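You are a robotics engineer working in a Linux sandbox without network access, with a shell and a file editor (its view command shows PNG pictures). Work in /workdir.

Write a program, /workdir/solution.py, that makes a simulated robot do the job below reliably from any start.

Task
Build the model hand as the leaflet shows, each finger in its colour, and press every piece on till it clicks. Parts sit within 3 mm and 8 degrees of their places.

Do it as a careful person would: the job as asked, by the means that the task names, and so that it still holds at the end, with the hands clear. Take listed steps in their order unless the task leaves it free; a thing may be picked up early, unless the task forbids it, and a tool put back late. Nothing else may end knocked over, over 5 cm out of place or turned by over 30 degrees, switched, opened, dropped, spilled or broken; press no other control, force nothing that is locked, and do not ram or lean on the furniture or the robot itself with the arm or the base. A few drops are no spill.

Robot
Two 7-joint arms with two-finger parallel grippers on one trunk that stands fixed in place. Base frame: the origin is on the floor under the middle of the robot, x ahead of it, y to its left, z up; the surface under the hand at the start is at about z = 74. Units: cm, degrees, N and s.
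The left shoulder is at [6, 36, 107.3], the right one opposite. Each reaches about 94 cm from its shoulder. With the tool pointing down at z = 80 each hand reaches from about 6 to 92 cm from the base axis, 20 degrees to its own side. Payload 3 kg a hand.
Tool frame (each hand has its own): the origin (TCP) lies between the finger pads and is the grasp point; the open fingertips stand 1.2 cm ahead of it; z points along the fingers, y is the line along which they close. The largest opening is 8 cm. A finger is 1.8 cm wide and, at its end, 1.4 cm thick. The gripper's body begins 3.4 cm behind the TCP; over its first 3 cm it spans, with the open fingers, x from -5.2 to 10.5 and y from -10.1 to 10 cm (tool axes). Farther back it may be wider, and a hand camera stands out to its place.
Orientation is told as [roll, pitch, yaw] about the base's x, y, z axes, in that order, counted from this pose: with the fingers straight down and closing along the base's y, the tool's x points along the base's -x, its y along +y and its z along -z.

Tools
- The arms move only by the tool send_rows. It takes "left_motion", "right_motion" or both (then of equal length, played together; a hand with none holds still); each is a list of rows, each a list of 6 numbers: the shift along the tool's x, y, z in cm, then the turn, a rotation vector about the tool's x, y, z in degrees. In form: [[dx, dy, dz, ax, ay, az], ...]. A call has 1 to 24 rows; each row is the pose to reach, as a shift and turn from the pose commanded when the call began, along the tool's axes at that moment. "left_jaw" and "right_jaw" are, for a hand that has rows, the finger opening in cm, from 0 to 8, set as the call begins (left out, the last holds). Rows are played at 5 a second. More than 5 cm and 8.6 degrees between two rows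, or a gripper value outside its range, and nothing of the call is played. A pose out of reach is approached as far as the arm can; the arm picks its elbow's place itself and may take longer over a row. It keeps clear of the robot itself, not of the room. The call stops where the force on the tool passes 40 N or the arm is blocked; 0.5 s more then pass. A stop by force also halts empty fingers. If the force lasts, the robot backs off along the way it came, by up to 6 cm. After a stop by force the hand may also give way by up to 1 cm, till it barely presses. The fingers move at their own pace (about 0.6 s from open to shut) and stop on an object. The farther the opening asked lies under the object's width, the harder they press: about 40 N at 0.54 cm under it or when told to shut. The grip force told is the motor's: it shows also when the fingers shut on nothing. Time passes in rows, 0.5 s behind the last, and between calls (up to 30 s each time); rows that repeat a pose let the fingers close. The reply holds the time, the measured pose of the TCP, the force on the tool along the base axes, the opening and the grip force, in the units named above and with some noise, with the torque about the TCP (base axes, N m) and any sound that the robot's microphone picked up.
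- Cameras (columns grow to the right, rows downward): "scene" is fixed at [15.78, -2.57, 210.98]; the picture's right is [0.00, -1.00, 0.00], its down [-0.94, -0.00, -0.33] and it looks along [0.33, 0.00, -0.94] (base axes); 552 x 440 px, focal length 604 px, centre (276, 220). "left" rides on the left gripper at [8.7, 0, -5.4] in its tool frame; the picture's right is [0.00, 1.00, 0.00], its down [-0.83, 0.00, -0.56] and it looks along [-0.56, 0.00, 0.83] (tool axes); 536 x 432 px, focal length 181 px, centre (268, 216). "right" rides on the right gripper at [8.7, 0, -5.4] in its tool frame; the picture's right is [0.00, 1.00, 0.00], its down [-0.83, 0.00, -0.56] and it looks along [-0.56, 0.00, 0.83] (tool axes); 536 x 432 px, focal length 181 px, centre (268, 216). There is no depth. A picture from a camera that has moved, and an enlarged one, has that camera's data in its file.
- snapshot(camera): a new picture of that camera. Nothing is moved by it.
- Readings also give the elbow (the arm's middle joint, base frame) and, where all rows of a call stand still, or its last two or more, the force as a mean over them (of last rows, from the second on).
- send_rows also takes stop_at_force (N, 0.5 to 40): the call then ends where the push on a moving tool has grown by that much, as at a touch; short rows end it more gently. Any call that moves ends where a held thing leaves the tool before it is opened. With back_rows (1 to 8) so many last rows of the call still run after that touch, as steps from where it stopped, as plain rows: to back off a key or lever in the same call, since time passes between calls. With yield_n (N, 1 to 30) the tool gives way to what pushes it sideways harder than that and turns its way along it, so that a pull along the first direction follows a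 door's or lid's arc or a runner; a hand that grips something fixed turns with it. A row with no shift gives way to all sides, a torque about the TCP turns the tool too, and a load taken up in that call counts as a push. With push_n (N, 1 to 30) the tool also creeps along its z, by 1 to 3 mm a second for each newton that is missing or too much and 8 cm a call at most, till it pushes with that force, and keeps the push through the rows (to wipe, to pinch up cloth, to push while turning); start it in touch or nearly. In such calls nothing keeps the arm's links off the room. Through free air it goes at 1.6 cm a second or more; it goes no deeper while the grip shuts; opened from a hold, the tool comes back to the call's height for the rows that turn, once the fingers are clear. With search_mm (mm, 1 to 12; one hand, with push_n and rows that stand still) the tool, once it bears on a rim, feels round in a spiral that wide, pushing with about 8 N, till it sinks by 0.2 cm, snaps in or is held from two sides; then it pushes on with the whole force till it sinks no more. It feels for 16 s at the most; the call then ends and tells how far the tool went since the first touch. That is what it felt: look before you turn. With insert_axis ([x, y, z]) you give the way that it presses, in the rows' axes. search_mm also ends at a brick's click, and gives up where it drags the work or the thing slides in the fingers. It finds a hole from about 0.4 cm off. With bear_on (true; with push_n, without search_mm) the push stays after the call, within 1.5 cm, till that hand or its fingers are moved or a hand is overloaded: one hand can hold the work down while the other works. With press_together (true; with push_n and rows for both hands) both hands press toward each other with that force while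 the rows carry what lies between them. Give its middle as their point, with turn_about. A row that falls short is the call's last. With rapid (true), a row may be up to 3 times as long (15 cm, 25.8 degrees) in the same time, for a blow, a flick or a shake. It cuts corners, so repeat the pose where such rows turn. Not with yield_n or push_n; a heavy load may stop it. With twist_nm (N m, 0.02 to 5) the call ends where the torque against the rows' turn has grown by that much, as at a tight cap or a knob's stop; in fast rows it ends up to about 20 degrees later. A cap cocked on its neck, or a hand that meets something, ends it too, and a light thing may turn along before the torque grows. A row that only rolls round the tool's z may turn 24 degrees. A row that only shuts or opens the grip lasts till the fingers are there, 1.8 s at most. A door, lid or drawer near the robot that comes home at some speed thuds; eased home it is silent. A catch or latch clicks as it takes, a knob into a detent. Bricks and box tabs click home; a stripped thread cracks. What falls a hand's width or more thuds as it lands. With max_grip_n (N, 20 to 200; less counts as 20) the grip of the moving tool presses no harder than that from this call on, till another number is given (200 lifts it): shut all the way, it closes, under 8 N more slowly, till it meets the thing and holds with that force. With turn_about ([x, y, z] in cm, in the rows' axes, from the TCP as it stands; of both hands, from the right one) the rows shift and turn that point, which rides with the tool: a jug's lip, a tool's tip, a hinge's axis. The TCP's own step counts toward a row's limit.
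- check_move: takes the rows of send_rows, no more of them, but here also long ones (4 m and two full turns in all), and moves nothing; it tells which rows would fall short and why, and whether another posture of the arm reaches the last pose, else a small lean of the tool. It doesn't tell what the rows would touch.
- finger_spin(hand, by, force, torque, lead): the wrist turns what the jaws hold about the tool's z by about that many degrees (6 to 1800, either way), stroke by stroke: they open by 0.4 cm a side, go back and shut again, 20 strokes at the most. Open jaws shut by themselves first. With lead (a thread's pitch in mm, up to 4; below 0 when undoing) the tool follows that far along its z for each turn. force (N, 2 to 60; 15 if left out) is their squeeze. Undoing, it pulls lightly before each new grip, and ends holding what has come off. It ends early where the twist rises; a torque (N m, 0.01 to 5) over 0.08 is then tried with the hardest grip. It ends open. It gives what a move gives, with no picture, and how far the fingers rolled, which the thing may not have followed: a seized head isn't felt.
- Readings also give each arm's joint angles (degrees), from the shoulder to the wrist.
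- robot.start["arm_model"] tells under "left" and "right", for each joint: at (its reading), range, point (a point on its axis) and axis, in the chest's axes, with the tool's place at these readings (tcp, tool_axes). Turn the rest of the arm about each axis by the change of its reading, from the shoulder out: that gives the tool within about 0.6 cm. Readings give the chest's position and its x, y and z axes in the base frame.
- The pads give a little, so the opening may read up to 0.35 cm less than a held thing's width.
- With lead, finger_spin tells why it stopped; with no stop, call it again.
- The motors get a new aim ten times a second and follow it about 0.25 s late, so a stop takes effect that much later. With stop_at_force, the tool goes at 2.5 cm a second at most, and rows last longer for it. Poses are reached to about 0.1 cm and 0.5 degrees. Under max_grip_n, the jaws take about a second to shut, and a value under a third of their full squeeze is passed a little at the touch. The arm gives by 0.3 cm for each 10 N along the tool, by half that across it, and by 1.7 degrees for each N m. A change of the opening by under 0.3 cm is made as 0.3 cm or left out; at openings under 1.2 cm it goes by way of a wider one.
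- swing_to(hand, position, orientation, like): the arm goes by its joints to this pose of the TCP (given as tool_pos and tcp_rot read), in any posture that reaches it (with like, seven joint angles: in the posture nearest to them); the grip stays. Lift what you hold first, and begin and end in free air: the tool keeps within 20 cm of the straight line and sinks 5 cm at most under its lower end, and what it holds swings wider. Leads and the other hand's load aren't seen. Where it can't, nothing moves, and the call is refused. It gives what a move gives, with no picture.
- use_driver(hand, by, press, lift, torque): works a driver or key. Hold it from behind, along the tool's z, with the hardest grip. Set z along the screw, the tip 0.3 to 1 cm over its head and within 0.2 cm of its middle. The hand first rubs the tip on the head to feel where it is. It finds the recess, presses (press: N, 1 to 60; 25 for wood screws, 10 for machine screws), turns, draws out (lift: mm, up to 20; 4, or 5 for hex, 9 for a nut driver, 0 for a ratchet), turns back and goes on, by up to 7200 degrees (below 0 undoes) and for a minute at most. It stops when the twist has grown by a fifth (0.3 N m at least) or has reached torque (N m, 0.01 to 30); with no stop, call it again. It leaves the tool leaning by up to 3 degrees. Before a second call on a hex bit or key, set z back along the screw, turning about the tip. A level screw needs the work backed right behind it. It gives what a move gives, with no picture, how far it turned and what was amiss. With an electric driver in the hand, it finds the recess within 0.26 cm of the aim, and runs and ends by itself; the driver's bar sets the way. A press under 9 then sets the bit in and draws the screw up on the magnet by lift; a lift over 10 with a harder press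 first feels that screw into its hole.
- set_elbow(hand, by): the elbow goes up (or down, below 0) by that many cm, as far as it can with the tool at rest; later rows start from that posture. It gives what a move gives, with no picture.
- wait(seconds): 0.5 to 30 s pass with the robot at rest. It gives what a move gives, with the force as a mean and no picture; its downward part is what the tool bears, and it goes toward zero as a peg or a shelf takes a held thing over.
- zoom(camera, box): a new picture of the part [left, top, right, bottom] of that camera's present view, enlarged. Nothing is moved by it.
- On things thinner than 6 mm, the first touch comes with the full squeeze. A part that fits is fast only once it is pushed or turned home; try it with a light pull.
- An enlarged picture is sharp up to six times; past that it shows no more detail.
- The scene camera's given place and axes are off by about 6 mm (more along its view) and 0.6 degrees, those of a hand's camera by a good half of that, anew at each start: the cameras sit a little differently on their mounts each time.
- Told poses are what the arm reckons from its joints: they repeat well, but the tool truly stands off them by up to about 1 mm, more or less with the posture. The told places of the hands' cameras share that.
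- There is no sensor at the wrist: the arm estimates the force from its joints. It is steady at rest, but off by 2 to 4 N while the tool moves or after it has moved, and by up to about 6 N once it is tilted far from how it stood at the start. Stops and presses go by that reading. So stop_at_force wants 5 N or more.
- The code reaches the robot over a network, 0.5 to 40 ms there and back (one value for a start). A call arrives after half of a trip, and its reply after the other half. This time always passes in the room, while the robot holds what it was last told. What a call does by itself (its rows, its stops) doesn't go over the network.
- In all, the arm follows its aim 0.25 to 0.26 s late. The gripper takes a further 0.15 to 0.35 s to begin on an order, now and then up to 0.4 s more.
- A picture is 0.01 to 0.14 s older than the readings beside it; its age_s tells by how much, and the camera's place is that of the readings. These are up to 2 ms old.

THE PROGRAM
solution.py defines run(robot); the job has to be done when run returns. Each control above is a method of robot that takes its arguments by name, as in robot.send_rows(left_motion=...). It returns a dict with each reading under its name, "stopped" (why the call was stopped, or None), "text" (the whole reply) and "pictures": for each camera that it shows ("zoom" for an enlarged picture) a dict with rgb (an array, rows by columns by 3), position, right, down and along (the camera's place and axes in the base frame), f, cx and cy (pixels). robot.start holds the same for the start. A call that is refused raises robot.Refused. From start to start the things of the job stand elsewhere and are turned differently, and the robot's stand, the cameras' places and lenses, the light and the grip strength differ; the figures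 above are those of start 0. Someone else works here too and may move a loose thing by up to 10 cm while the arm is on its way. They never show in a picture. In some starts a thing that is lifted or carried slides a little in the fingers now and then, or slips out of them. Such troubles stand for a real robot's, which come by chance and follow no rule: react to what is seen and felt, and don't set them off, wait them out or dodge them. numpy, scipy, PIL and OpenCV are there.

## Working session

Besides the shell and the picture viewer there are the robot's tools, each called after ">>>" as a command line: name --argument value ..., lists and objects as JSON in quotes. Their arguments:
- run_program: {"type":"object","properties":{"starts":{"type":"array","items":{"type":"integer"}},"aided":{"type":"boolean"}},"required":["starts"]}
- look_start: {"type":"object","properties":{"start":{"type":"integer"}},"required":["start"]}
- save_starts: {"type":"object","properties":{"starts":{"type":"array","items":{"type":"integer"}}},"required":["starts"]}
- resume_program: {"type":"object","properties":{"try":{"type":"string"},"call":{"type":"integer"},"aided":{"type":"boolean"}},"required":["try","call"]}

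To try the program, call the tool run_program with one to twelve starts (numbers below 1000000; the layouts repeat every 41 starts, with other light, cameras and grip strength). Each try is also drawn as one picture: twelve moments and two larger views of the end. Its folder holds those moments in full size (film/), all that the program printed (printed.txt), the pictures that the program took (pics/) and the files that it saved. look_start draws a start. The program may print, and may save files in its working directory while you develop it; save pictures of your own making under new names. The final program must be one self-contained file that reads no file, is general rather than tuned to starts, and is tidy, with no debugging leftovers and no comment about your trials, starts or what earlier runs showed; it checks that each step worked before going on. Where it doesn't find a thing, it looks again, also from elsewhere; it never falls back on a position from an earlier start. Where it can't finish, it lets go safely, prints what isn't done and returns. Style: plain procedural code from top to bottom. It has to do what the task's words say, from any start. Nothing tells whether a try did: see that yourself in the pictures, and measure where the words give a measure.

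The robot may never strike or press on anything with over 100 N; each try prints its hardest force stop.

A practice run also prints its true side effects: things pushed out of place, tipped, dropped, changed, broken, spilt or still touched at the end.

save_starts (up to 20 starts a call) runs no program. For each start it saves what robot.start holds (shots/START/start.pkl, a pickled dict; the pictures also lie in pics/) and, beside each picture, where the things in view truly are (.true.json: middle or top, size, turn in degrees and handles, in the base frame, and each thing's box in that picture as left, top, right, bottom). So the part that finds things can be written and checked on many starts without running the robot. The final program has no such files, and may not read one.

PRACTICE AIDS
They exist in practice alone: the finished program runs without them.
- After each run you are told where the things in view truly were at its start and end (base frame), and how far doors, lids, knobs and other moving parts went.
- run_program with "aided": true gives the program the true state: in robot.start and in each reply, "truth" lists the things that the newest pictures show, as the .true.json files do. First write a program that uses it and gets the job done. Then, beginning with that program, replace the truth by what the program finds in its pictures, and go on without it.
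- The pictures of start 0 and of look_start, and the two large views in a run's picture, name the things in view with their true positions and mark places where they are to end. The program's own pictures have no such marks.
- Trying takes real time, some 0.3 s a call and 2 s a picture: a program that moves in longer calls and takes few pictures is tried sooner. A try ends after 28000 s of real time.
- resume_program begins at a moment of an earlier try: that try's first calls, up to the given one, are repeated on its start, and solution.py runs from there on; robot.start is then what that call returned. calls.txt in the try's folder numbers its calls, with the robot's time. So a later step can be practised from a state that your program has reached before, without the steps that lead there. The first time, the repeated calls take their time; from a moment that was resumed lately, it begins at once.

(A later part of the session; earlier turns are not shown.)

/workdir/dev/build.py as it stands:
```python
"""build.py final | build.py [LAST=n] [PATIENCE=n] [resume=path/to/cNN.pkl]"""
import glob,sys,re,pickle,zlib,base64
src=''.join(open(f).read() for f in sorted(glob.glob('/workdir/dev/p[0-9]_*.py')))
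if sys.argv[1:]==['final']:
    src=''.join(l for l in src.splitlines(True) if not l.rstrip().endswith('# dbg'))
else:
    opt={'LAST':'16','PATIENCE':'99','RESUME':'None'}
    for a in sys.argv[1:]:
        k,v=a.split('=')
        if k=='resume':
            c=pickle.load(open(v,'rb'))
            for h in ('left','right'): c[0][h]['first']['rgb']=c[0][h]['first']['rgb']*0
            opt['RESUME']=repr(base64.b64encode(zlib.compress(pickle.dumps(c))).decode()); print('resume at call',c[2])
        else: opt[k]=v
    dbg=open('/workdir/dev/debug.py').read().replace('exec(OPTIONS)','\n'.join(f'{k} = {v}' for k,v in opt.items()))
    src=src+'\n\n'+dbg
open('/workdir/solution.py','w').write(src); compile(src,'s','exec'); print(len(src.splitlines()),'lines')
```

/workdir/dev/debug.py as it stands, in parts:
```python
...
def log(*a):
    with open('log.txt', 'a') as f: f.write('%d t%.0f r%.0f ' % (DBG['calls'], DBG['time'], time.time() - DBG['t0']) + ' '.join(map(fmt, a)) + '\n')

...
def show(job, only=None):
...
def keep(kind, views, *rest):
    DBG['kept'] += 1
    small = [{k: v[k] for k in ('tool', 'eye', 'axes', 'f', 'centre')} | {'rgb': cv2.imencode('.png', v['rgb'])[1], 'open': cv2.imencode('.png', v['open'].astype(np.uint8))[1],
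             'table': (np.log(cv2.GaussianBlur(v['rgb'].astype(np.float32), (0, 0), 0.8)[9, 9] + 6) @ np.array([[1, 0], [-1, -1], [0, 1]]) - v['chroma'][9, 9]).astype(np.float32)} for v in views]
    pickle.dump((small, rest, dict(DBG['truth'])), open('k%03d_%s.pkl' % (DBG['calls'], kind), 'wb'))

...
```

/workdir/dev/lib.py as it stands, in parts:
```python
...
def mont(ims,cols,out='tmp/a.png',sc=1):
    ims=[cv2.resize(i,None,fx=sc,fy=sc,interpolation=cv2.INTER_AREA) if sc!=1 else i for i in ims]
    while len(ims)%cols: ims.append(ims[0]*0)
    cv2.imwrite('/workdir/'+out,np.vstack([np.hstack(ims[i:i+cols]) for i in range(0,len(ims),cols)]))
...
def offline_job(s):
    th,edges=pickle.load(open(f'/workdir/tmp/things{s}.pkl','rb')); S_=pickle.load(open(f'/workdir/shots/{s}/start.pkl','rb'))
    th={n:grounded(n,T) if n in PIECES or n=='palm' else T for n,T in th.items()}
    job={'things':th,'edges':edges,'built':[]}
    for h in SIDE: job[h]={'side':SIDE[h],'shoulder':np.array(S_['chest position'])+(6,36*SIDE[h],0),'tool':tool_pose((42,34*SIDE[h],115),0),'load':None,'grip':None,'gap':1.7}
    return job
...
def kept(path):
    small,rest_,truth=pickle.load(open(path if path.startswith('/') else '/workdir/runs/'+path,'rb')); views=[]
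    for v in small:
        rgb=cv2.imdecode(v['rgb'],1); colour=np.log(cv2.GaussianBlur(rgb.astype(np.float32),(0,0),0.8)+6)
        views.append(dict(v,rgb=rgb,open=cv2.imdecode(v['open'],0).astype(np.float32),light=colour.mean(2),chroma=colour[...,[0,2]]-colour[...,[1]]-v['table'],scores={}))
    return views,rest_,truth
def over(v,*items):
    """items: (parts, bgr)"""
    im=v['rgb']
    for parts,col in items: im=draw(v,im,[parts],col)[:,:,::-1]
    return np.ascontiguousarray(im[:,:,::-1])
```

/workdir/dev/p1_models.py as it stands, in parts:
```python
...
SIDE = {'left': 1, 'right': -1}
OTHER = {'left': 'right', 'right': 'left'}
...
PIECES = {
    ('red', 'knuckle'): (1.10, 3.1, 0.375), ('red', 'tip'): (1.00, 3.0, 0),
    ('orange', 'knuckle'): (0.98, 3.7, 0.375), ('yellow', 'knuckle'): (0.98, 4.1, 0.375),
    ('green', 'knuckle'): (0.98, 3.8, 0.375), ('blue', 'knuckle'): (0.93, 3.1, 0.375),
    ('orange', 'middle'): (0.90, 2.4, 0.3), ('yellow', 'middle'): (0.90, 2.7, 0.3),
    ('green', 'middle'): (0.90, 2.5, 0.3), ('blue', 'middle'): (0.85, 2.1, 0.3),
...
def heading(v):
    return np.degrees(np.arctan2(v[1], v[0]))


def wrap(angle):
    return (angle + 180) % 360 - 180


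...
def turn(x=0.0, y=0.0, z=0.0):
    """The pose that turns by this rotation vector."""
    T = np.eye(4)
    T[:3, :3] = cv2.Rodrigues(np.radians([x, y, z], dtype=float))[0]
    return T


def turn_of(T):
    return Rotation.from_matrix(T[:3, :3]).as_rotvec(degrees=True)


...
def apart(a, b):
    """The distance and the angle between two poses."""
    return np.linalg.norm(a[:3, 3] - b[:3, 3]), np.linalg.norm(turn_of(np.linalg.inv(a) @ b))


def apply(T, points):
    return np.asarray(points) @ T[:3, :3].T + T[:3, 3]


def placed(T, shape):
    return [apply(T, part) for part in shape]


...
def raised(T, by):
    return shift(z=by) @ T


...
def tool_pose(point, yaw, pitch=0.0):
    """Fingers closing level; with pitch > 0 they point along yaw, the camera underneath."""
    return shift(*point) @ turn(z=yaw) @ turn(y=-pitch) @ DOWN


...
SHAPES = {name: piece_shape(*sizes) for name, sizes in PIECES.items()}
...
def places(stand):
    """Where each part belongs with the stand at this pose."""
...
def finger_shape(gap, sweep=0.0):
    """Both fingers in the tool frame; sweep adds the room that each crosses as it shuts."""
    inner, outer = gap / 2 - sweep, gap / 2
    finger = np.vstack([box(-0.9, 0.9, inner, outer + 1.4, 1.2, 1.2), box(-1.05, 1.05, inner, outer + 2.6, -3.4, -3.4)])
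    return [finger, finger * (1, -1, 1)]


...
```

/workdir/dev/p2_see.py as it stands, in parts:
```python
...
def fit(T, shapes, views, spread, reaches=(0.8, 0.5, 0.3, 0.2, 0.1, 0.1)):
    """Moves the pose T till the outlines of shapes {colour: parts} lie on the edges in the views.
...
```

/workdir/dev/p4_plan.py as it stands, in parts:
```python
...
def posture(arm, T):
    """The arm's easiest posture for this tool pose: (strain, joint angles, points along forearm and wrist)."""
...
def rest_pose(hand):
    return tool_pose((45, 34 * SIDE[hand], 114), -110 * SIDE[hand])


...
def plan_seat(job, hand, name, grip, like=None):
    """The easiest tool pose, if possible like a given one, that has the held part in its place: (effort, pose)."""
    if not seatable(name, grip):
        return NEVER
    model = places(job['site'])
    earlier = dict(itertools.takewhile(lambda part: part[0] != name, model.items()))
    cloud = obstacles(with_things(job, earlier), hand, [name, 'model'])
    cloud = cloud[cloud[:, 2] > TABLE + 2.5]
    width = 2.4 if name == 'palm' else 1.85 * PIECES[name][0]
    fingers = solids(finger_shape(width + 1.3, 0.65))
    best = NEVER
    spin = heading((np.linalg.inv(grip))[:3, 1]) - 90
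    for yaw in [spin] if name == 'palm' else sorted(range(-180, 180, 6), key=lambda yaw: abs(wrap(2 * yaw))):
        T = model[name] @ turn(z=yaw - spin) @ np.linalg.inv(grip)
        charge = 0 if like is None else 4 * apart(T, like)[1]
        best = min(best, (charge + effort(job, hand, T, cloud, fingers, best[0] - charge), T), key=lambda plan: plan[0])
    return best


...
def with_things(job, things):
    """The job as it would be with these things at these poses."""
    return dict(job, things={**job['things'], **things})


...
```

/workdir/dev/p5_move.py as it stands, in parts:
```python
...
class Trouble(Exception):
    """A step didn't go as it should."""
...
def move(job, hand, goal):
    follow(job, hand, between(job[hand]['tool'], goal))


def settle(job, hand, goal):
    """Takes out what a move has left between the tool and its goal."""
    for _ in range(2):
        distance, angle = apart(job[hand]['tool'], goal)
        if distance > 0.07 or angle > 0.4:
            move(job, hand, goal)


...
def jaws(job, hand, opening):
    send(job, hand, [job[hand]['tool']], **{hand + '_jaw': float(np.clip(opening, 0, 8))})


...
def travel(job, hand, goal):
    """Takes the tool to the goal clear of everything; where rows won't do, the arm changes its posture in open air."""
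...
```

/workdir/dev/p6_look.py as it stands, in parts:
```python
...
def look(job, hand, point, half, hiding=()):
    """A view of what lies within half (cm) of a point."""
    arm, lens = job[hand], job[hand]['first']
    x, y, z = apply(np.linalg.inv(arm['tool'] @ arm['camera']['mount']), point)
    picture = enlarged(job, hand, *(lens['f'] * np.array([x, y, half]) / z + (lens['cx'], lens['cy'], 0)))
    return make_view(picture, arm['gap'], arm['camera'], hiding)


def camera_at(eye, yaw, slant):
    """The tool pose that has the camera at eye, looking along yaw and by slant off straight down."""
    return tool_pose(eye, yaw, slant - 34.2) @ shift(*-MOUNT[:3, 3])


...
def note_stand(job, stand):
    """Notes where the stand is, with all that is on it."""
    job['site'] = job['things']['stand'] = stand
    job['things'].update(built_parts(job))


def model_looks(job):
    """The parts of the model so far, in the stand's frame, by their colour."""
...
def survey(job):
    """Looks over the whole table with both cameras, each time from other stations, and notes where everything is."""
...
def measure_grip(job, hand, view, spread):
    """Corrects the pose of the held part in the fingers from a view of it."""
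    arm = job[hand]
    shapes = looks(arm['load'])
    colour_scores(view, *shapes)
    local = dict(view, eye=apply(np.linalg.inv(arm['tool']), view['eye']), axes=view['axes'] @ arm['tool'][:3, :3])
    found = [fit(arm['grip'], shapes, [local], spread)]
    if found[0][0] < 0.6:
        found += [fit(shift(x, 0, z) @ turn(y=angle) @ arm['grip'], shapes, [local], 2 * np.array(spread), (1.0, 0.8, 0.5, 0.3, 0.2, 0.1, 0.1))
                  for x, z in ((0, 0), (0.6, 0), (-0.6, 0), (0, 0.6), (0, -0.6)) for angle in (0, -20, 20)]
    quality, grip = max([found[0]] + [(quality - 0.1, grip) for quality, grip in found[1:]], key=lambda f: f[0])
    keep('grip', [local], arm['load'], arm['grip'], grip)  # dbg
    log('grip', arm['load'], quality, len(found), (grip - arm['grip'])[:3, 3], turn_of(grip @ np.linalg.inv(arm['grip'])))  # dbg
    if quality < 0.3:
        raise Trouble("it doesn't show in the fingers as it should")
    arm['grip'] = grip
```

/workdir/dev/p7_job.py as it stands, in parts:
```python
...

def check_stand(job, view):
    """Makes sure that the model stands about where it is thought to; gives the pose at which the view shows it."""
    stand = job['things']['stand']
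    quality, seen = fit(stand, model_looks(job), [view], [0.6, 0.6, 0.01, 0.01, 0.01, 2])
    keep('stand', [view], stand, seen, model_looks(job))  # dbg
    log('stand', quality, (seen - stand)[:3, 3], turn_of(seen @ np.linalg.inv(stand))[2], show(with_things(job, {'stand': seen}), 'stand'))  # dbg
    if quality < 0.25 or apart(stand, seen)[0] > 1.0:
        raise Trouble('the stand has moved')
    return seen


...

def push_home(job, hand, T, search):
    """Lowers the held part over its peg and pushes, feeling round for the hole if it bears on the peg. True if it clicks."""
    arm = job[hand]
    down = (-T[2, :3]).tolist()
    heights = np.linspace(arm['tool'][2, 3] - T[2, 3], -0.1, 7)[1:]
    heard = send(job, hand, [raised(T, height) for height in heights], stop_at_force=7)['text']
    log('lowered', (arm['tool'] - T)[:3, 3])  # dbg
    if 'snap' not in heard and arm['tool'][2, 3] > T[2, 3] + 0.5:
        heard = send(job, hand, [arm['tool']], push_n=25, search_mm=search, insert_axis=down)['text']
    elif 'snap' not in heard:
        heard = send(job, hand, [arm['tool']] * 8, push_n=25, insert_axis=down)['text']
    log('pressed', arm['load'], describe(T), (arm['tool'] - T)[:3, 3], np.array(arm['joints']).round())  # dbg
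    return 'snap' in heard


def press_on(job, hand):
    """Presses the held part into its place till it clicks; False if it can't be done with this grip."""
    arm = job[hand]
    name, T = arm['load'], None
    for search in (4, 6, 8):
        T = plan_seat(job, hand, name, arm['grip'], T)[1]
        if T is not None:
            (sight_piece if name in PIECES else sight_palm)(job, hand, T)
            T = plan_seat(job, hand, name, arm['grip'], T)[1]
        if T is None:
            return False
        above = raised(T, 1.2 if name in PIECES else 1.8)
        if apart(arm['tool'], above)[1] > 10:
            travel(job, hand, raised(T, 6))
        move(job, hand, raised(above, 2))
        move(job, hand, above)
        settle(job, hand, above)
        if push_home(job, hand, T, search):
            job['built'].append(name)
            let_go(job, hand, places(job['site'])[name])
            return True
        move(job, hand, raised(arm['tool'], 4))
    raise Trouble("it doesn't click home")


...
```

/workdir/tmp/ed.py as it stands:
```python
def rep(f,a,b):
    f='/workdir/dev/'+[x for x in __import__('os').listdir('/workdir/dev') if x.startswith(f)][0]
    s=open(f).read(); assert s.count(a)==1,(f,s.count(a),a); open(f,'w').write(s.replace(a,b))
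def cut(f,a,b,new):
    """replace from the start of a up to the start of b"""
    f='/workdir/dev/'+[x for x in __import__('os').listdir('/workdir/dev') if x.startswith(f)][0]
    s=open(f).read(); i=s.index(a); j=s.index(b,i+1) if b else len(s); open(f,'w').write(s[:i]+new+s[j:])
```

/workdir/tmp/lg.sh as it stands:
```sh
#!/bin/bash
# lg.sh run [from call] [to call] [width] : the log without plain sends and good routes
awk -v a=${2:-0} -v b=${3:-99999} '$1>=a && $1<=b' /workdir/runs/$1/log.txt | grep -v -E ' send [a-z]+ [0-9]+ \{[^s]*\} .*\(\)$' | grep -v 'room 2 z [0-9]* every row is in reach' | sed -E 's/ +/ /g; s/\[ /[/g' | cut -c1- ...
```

View /workdir/tmp/a.png

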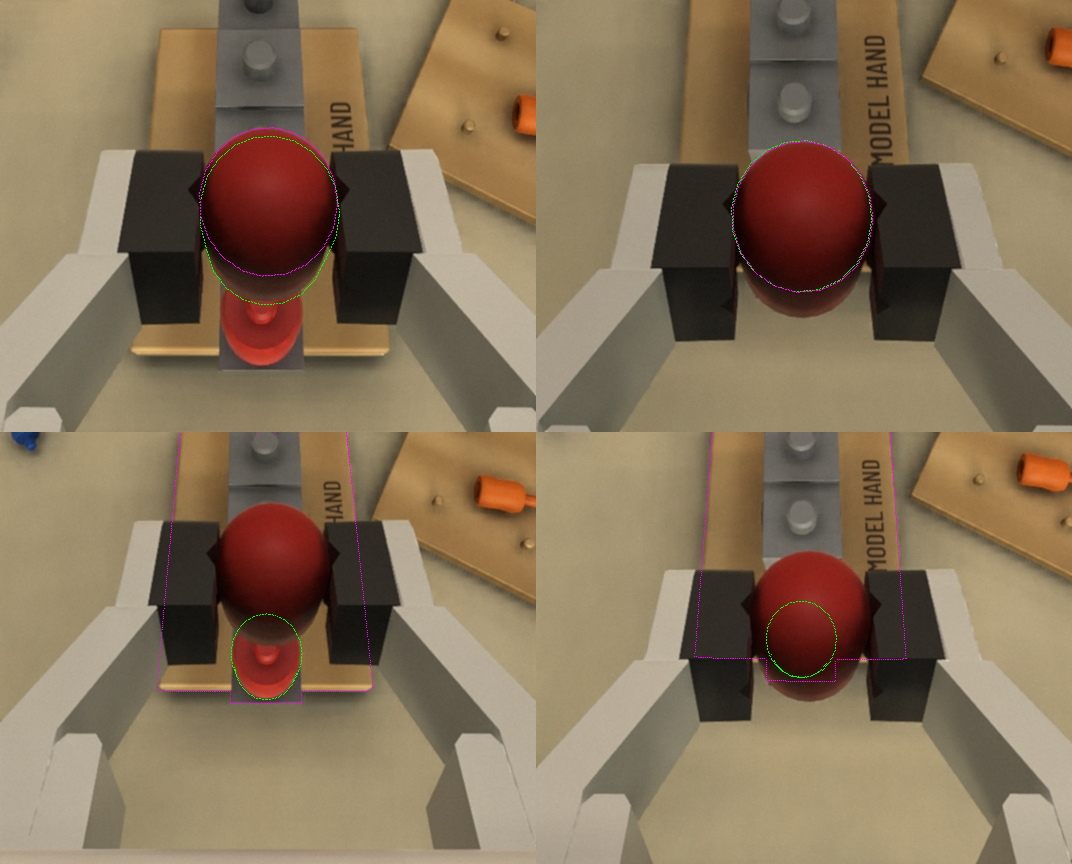

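```bash
cd /workdir; cat > tmp/e.py <<'E'
exec(open('/workdir/tmp/ed.py').read())
rep('p4',"        charge = 0 if like is None else 4 * apart(T, like)[1]\n","        charge = abs(wrap(2 * (yaw - spin * (name == 'palm')))) / 4 if like is None else 4 * apart(T, like)[1]\n")
cut('p7','def check_stand(','def push_home','''def model_in(job, view, spread):
    """The pose at which a view shows the model, which must be about where it is thought to be."""
    quality, seen = fit(job['site'], model_looks(job), [view], spread)
    keep('stand', [view], job['site'], seen, model_looks(job))  # dbg
    log('stand', quality, (seen - job['site'])[:3, 3], turn_of(seen @ np.linalg.inv(job['site']))[2], show(with_things(job, {'stand': seen}), 'stand'))  # dbg
    if quality < 0.2 or apart(job['site'], seen)[0] > 1.0:
        raise Trouble('the stand has moved')
    return seen


def line_up(job, hand, T):
    """Holds the part over its place and measures it against the model: across the fingers with
    this hand's camera, along them with the other's. Gives the tool pose that seats it, or None."""
    arm, other = job[hand], OTHER[hand]
    name = arm['load']
    height, half, rise = (2.6, 7, 6) if name in PIECES else (4.5, 12, 18)
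    travel(job, hand, raised(T, height))
    settle(job, hand, raised(T, height))
    point = apply(places(job['site'])[name], (0, 0, height - 2))
    held = placed(arm['tool'] @ arm['grip'], SHAPES[name])
    note_stand(job, model_in(job, look(job, hand, point - (0, 0, 4), 9, held), [0.5, 0.5, 0.01, 0.01, 0.01, 1.5]))
    aside = T[:3, 1] * np.sign(T[1, 1]) * SIDE[other]
    eye = point + 27 * aside + 4 * T[:3, 2] * (1, 1, 0) + (0, 0, rise)
    jaws(job, other, 8)
    travel(job, other, camera_at(eye, heading(point - eye), 62))
    for _ in range(3):
        near_finger = min(placed(arm['tool'], finger_shape(arm['gap'] - 0.2, 0.1)), key=lambda part: np.linalg.norm(part.mean(0) - eye))
        view = look(job, other, point - (0, 0, 2), half, [near_finger])
        error = (job['site'] - model_in(job, view, np.r_[0.5 * (1 - abs(aside)) + 0.02, 0.01, 0.01, 0.01]))[:3, 3]
        before = arm['grip']
        measure_grip(job, hand, dict(view, eye=view['eye'] + error), [0.4, 0.02, 0.4, 0.3, 5, 0.3])
        T = plan_seat(job, hand, name, arm['grip'], T)[1]
        if T is None or (apart(before, arm['grip'])[0] < 0.5 and apart(before, arm['grip'])[1] < 5):
            break
        travel(job, hand, raised(T, height))
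    return T


''')
rep('p7','''        if T is not None:
            (sight_piece if name in PIECES else sight_palm)(job, hand, T)
            T = plan_seat(job, hand, name, arm['grip'], T)[1]
        if T is None:
            return False
        above = raised(T, 1.2 if name in PIECES else 1.8)
        if apart(arm['tool'], above)[1] > 10:
            travel(job, hand, raised(T, 6))
        move(job, hand, raised(above, 2))
        move(job, hand, above)
''','''        if T is not None:
            T = line_up(job, hand, T)
        if T is None:
            return False
        above = raised(T, 1.2 if name in PIECES else 1.8)
        move(job, hand, above)
''')
rep('p7',"        move(job, hand, raised(arm['tool'], 4))\n    raise Trouble(\"it doesn't click home\")","        move(job, hand, raised(arm['tool'], 2.5))\n    raise Trouble(\"it doesn't click home\")")
rep('p6',"    log('grip', arm['load'], quality, len(found), (grip - arm['grip'])[:3, 3], turn_of(grip @ np.linalg.inv(arm['grip'])))  # dbg\n",
 "    log('grip', arm['load'], quality, len(found), (grip - arm['grip'])[:3, 3], turn_of(grip @ np.linalg.inv(arm['grip'])), show({'things': {arm['load']: arm['tool'] @ grip}}))  # dbg\n")
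E
python tmp/e.py; python dev/build.py PATIENCE=1 LAST=12 resume=runs/016_start8/c02.pkl
```

```text
resume at call 92
1616 lines
```

>>> resume_program --try "016_start8" --call 92 --aided true

```text
start 8: the program crashed; ended at 185 s after 44 calls; force stops 0; side effects: none; picture: runs/019_start8/film.png
truly, at the start (base frame, cm): wrist stand middle [62.7, -4.0, 77.8], turned 2.0 degrees; printed palm middle [73.1, -26.7, 79.3], turned -90.0 degrees; red knuckle joint middle [54.6, 20.6, 75.0], turned 81.0 degrees; red finger tip middle [55.3, 27.4, 74.9], turned 108.0 degrees; orange knuckle joint middle [66.8, 9.1, 75.8], turned -111.0 degrees; orange finger joint middle [50.0, -20.2, 75.8], turned -13.0 degrees; orange finger tip middle [37.3, 12.1, 74.8], turned 147.0 degrees; yellow knuckle joint middle [69.1, -38.5, 74.9], turned -61.0 degrees; yellow finger joint middle [77.1, 22.3, 74.9], turned -23.0 degrees; yellow finger tip middle [83.5, -28.6, 74.8], turned -14.0 degrees; green knuckle joint middle [66.7, -14.2, 74.9], turned 75.0 degrees; green finger joint middle [77.0, 11.9, 74.9], turned 109.0 degrees; green finger tip middle [71.0, 30.4, 74.8], turned 4.0 degrees; blue knuckle joint middle [85.3, -19.3, 74.9], turned 172.0 degrees; blue finger joint middle [54.8, 8.6, 74.8], turned -58.0 degrees; blue finger tip middle [66.3, 20.6, 75.6], turned 132.0 degrees
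truly, at the end (base frame, cm): wrist stand middle [46.9, -6.1, 77.8], turned 4.0 degrees; printed palm middle [45.2, -6.2, 85.0], turned 4.0 degrees; red knuckle joint middle [40.3, -6.7, 85.8], turned 80.0 degrees; red finger tip middle [55.3, 27.4, 74.9], turned 108.0 degrees; orange knuckle joint middle [66.8, 9.1, 75.8], turned -111.0 degrees; orange finger joint middle [50.0, -20.2, 75.8], turned -13.0 degrees; orange finger tip middle [37.3, 12.1, 74.8], turned 147.0 degrees; yellow knuckle joint middle [69.1, -38.5, 74.9], turned -61.0 degrees; yellow finger joint middle [77.1, 22.3, 74.9], turned -23.0 degrees; yellow finger tip middle [83.5, -28.6, 74.8], turned -14.0 degrees; green knuckle joint middle [66.7, -14.2, 74.9], turned 75.0 degrees; green finger joint middle [77.0, 11.9, 74.9], turned 109.0 degrees; green finger tip middle [71.0, 30.4, 74.8], turned 4.0 degrees; blue knuckle joint middle [85.3, -19.3, 74.9], turned 172.0 degrees; blue finger joint middle [54.8, 8.6, 74.8], turned -58.0 degrees; blue finger tip middle [66.3, 20.6, 75.6], turned 132.0 degrees
red tip: the left hand didn't get there: stopped in row 3 (left hand): the arm was blocked; the commanded pose is now the measured one
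stopped at trouble
```

```bash
cd /workdir; bash tmp/lg.sh 019_start8 0 999 330; ls runs/019_start8/*.pkl; tail -8 runs/019_start8/log.txt | cut -c1-200
```

```text
92 t0 r1 plan (red knuckle) 76.42 (left (-9 -24) 3.60)
101 t126 r11 share (0.95)
101 t126 r11 share ()
101 t126 r11 inspected (red knuckle) 1.00 [0.2 4.59] ((rk [54.51 20.66 75.1 ] 81 90 err [-0.09 0.06 0.1 ] 81.00 89))
101 t126 r12 plan (red knuckle) 76.41 (left (-9 -24) 3.60)
106 t131 r16 send left 1 {stop_at_force:12} [54.81 20.62 75.62] off [0.03 0.21] 3.59 ()
107 t132 r17 picked (red knuckle) 0.03 2.00 2.20
115 t143 r35 stand 0.52 [0.24 -0.58 0. ] -0.04 ((stand [48.16 -6.59 77.8 ] 0 0 err [0.36 -0.09 0. ] 0.00 0))
119 t148 r43 stand 0.31 [-0.27 0. 0.03] -0.00 ((stand [47.89 -6.59 77.83] 0 0 err [0.09 -0.09 0.03] 0.00 0))
119 t148 r43 grip (red knuckle) 0.53 16 [0.08 0. 0.5 ] [-0. -0.95 0.01] ((rk [41.55 -6.11 88.1 ] 260 1 err [0.15 -0.11 0. ] 80.00 1))
124 t151 r50 stand 0.30 [-0.27 0. 0.04] -0.00 ((stand [47.9 -6.58 77.84] 0 0 err [0.1 -0.08 0.04] 0.00 0))
124 t151 r50 grip (red knuckle) 0.48 16 [-0.01 0. 0.07] [-0. 0.1 0. ] ((rk [41.44 -6.54 88.3 ] 27 0 err [0.24 -0.14 -0.1 ] 80.00 1))
127 t155 r56 send left 6 {stop_at_force:7} [40.38 -6.38 86.9 ] off [0.65 0.22] 2.00 (stopped in row 6 (left hand): the force on the tool changed by as much as was asked; the commanded pose now lies on the row's line, as far along as the tool got)
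127 t155 r56 lowered [-0.03 0.01 0.55]
128 t172 r85 send left 1 {push_n:25 search_mm:4 insert_axis:(0.91 0.00 0.42)} [39.66 -6.56 86.27] off [0.97 1.99] 2.00 (the left tool went since the first touch: [-0.72, -0.19, -0.61] heard: snap stopped in row 1 (left hand): it sank and bears again, or is held from two sides; the commanded pose is now the measured one)
128 t172 r85 pressed (red knuckle) (-12 65) [-0.75 -0.17 -0.08] [136. 74. -63. 146. 19. -22. 74.]
130 t174 r88 STEP 13
130 t174 r88 plan (red tip) 29.03 (left (-162 20) 3.40)
136 t185 r98 send left 9 {} [52.84 16.43 94.6 ] off [8.35 38.88] 3.29 (the left forearm leant on something, up to 37 N hardest press of base, trunk or arm so far: 37 N stops so far: 1 stopped in row 3 (left hand): the arm was blocked; the commanded pose is now the measured one)
136 t185 r98 TROUBLE (red tip) the left hand didn't get there: stopped in row 3 (left hand): the arm was blocked; the commanded pose is now the measured one
136 t185 r98 follow:982 < travel:1073 < close_views:1205 < inspect:1217 < fetch:1301 < add_part:1486 < do_step:1512
runs/019_start8/c03.pkl
runs/019_start8/k101_inspect.pkl
runs/019_start8/k115_stand.pkl
runs/019_start8/k119_grip.pkl
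runs/019_start8/k119_stand.pkl
runs/019_start8/k124_grip.pkl
runs/019_start8/k124_stand.pkl
131 t174 r89 route right roll 24 room 2 z 107 every row is in reach
132 t176 r91 send right 8 {} [ 45.01 -34.04 114.05] off [0.06 0.37] 7.99 ()
133 t176 r91 route left roll -148 room 2 z 95 every row is in reach
134 t178 r92 send left 2 {} [39.74 -6.55 94.58] off [0.02 0.1 ] 3.29 ()
135 t183 r96 send left 24 {} [52.49 15.85 94.6 ] off [0.07 0.23] 3.29 ()
136 t185 r98 send left 9 {} [52.84 16.43 94.6 ] off [ 8.35 38.88] 3.29 (the left forearm leant on something, up to 37 N hardest press of base, trunk or arm so far: 37 N stops so far: 1 stopped in row 
136 t185 r98 TROUBLE (red tip) the left hand didn't get there: stopped in row 3 (left hand): the arm was blocked; the commanded pose is now the measured one
136 t185 r98 follow:982 < travel:1073 < close_views:1205 < inspect:1217 < fetch:1301 < add_part:1486 < do_step:1512
```

View /workdir/runs/019_start8/film.png

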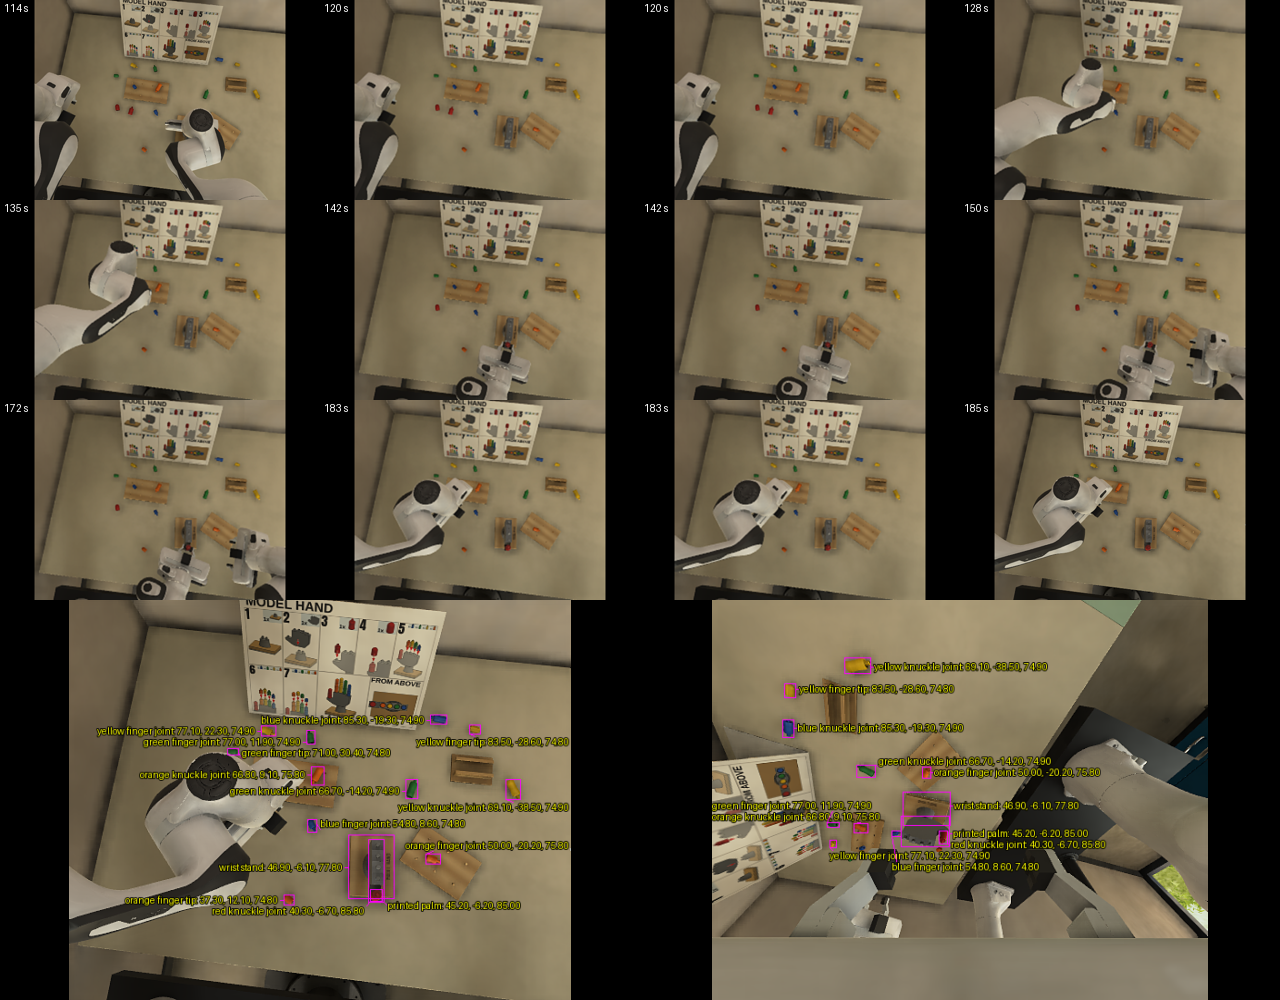

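```bash
cd /workdir; cat > tmp/t.py <<'E'
exec(open('/workdir/dev/lib.py').read())
for s in (0,1,3,5,7,8,12,14,18,24,30,31):
    th,edges=pickle.load(open(f'/workdir/tmp/things{s}.pkl','rb')); print(s,edges,end='; ')
ims=[]
for s in (3,8):
    D=pickle.load(open(f'/workdir/runs/014_start{s}/survey.pkl','rb'))
    for h,S_,ps in D['views'][:1]:
        ims.append(ps[0]['rgb'][:,:,::-1].copy()); print(h,ps[0]['position'])
    ims.append(cv2.resize(cv2.imread(f'shots/{s}/pics/000_scene.png'),(536,432)))
mont(ims,2)
E
python tmp/t.py
```

```text
0 {'near': np.float64(21.5), 'left': np.float64(57.75), 'right': np.float64(-61.75)}; 1 {'near': np.float64(26.75), 'left': np.float64(63.25), 'right': np.float64(-57.0)}; 3 {'near': np.float64(26.5), 'left': np.float64(58.5), 'right': np.float64(-61.75)}; 5 {'near': np.float64(27.0), 'left': np.float64(53.0), 'right': np.float64(-67.0)}; 7 {'near': np.float64(21.5), 'left': np.float64(58.0), 'right': np.float64(-61.75)}; 8 {'near': np.float64(21.5), 'left': np.float64(57.75), 'right': np.float64(-61.5)}; 12 {'near': np.float64(26.25), 'left': np.float64(58.25), 'right': np.float64(-61.5)}; 14 {'near': np.float64(31.75), 'left': np.float64(53.25), 'right': np.float64(-66.25)}; 18 {'near': np.float64(26.75), 'left': np.float64(53.5), 'right': np.float64(-67.0)}; 24 {'near': np.float64(21.5), 'left': np.float64(68.25), 'right': np.float64(-52.0)}; 30 {'near': np.float64(21.75), 'left': np.float64(58.75), 'right': np.float64(-61.75)}; 31 {'near': np.float64(21.5), 'left': np.float64(63.0), 'right': np.float64(-57.0)}; right [ 47.95 -21.97 111.91]
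right [ 47.99 -21.87 111.88]
```

View /workdir/tmp/a.png

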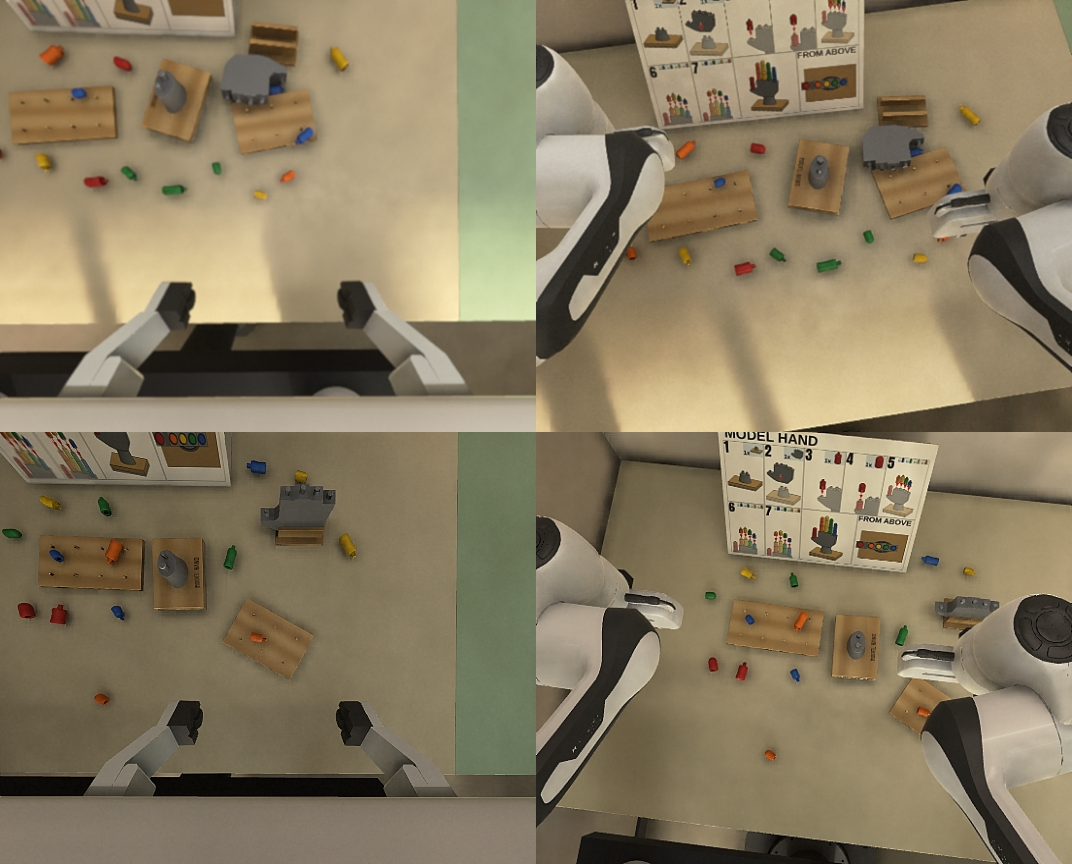

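```bash
cd /workdir; cat > tmp/t.py <<'E'
exec(open('/workdir/dev/lib.py').read())
ims=[]
for s in (8,5):
    D=pickle.load(open(f'/workdir/runs/014_start{s}/survey.pkl','rb'))
    for h,S_,ps in [v for v in D['views'] if v[0]=='left']:
        ims.append(np.clip(ps[0]['rgb'][:,:,::-1]*1.5,0,255).astype(np.uint8)); print(h,ps[0]['position'],ps[0]['f'])
mont(ims,2)
E
python tmp/t.py
```

```text
left [ 47.87  21.98 111.96] 181.4
left [ 75.94  21.87 111.83] 181.4
left [ 47.95  22.1  111.89] 181.4
left [ 75.92  22.07 111.95] 181.4
```

View /workdir/tmp/a.png

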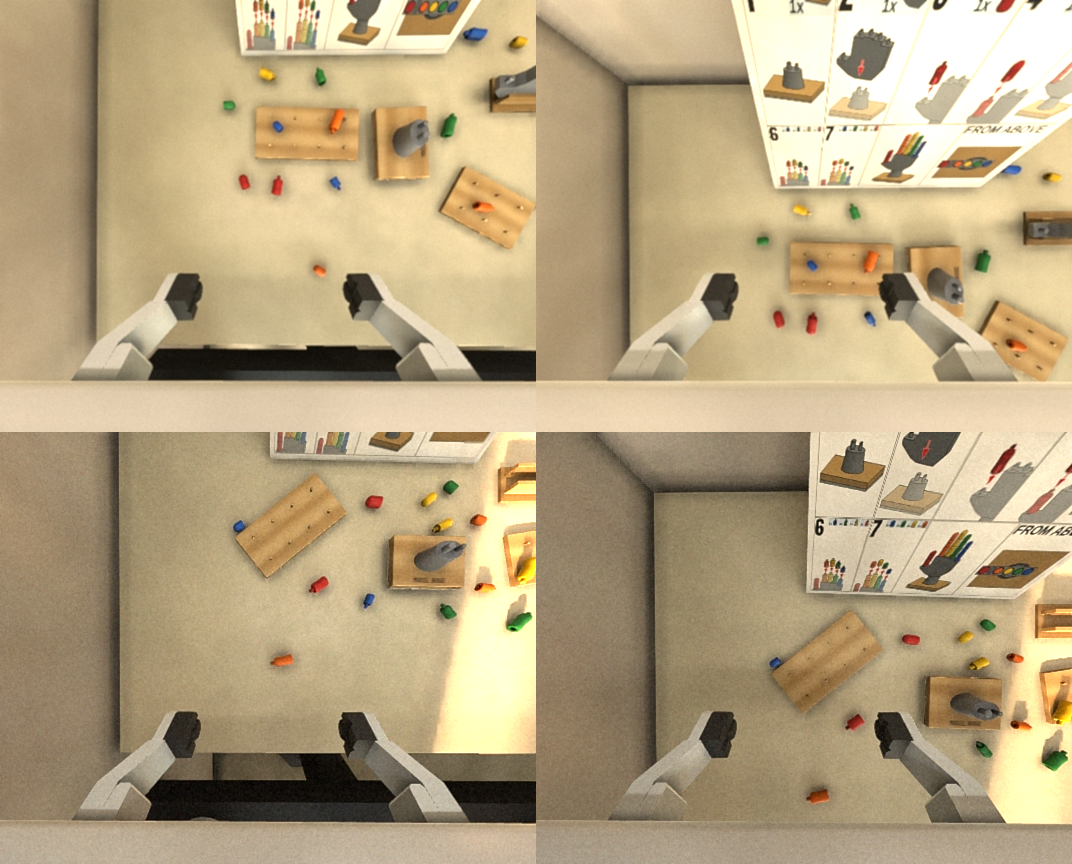

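```bash
cd /workdir; cat > tmp/t.py <<'E'
exec(open('/workdir/dev/lib.py').read())
job=offline_job(8)
def elbow(q):
    q=np.radians(q); R=(turn(z=np.degrees(q[0]))@turn(y=np.degrees(q[1]))@turn(z=np.degrees(q[2])))[:3,:3]
    return np.array([6,36,107.3])+R@(8.25,0,31.6)
print(elbow([11.7,3.8,5.3]), elbow([61,15,2]))
for sx in (48,53):
 for sy in (-6,0,8):
  o=[]
  for yaw in (0,-20,-40,-60):
    s,q,l=posture(job['left'],tool_pose((sx-6.8,sy,86),yaw+180,-70)); o.append('%d: %.0f %s e%.0f'%(yaw,s,q.round().astype(int),elbow(q)[1]))
  print(sx,sy,' | '.join(o))
for T in (rest_pose('left'),camera_at((52,22,112),180,0),camera_at((45,27,91),-90,62),tool_pose((50,0,92),180,45),tool_pose((50,0,92),0,-70),tool_pose((40,12,76),0,0),tool_pose((55,40,76),90,-45),tool_pose((55,40,76),-90,-45)):
    s,q,l=posture(job['left'],T); print(round(s),q.round(),elbow(q))
E
python tmp/t.py | sed 's/np.float64//g; s/  */ /g'; head -3 runs/019_start8/calls.txt; sed -n '125,128p' runs/019_start8/calls.txt | cut -c1-400
```

```text
[ 15.92 38.83 138.29] [ 13.57 50.26 135.69]
1 0.1 s check_move
2 3.8 s send_rows
3 3.8 s check_move
125 152.3 s send_rows
126 153.2 s send_rows
127 154.9 s send_rows
128 171.6 s send_rowsTraceback (most recent call last):
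  File "/workdir/tmp/t.py", line 11, in <module>
    s,q,l=posture(job['left'],tool_pose((sx-6.8,sy,86),yaw+180,-70)); o.append('%d: %.0f %s e%.0f'%(yaw,s,q.round().astype(int),elbow(q)[1]))
                                                                                                          ^^^^^^^
AttributeError: 'NoneType' object has no attribute 'round'
```

```bash
cd /workdir; cp solution.py tmp/sol_keep.py; cat > solution.py <<'E'
def run(robot):
    s = robot.start
    print(s['left_joint angles'], s['left_elbow'], s['left_tool_pos'], s['left_tcp_rot'])
    for by in (10, 20):
        r = robot.set_elbow(hand='left', by=by)
        print(r['left_joint angles'], r['left_elbow'], [l for l in r['text'].split('\n') if not l.startswith(('left', 'right', 'chest'))])
E
```

```text
(no output)
```

>>> resume_program --try "019_start8" --call 135

```text
start 8: the program ran to its end; ended at 185 s after 2 calls; force stops 0; side effects: none; picture: runs/020_start8/film.png
truly, at the start (base frame, cm): wrist stand middle [62.7, -4.0, 77.8], turned 2.0 degrees; printed palm middle [73.1, -26.7, 79.3], turned -90.0 degrees; red knuckle joint middle [54.6, 20.6, 75.0], turned 81.0 degrees; red finger tip middle [55.3, 27.4, 74.9], turned 108.0 degrees; orange knuckle joint middle [66.8, 9.1, 75.8], turned -111.0 degrees; orange finger joint middle [50.0, -20.2, 75.8], turned -13.0 degrees; orange finger tip middle [37.3, 12.1, 74.8], turned 147.0 degrees; yellow knuckle joint middle [69.1, -38.5, 74.9], turned -61.0 degrees; yellow finger joint middle [77.1, 22.3, 74.9], turned -23.0 degrees; yellow finger tip middle [83.5, -28.6, 74.8], turned -14.0 degrees; green knuckle joint middle [66.7, -14.2, 74.9], turned 75.0 degrees; green finger joint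 middle [77.0, 11.9, 74.9], turned 109.0 degrees; green finger tip middle [71.0, 30.4, 74.8], turned 4.0 degrees; blue knuckle joint middle [85.3, -19.3, 74.9], turned 172.0 degrees; blue finger joint middle [54.8, 8.6, 74.8], turned -58.0 degrees; blue finger tip middle [66.3, 20.6, 75.6], turned 132.0 degrees
truly, at the end (base frame, cm): wrist stand middle [46.9, -6.1, 77.8], turned 4.0 degrees; printed palm middle [45.2, -6.2, 85.0], turned 4.0 degrees; red knuckle joint middle [40.3, -6.7, 85.8], turned 80.0 degrees; red finger tip middle [55.3, 27.4, 74.9], turned 108.0 degrees; orange knuckle joint middle [66.8, 9.1, 75.8], turned -111.0 degrees; orange finger joint middle [50.0, -20.2, 75.8], turned -13.0 degrees; orange finger tip middle [37.3, 12.1, 74.8], turned 147.0 degrees; yellow knuckle joint middle [69.1, -38.5, 74.9], turned -61.0 degrees; yellow finger joint middle [77.1, 22.3, 74.9], turned -23.0 degrees; yellow finger tip middle [83.5, -28.6, 74.8], turned -14.0 degrees; green knuckle joint middle [66.7, -14.2, 74.9], turned 75.0 degrees; green finger joint middle [77.0, 11.9, 74.9], turned 109.0 degrees; green finger tip middle [71.0, 30.4, 74.8], turned 4.0 degrees; blue knuckle joint middle [85.3, -19.3, 74.9], turned 172.0 degrees; blue finger joint middle [54.8, 8.6, 74.8], turned -58.0 degrees; blue finger tip middle [66.3, 20.6, 75.6], turned 132.0 degrees
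[115.0, -34.5, -93.6, 136.1, -41.2, 43.5, -73.9] [21.19, 49.09, 132.97] [52.63, 15.89, 94.61] [6.8, -5.9, -124.2]
[134.3, -4.5, -112.4, 138.6, 5.5, 34.3, -106.5] [15.42, 34.68, 138.6] ['time: 184.6']
[134.2, -4.5, -112.3, 138.7, 5.4, 34.3, -106.4] [15.42, 34.68, 138.6] ['time: 185.4']
```

```bash
cd /workdir; cat > tmp/sg.py <<'E'
exec(open('/workdir/dev/lib.py').read())
run=sys.argv[1]; ims=[]
for k in sys.argv[2:]:
    for kind in ('stand','grip'):
        f=f'/workdir/runs/{run}/k{int(k):03d}_{kind}.pkl'
        if not os.path.exists(f): continue
        (v,),r,tr=kept(f); v['rgb']=(v['rgb']*(0.6+0.4*v['open'][...,None])).astype(np.uint8)
        if kind=='grip': n,g0,g1=r; ims.append(over(v,(placed(g0,SHAPES[n]),(0,255,0)),(placed(g1,SHAPES[n]),(255,0,255))))
        else: s0,s1,sh=r; ims.append(over(v,*[(placed(s1,ps),(255,0,255)) for ps in sh.values()]))
mont(ims,min(3,len(ims)))
E
python tmp/sg.py 019_start8 115 124
```

```text
(no output)
```

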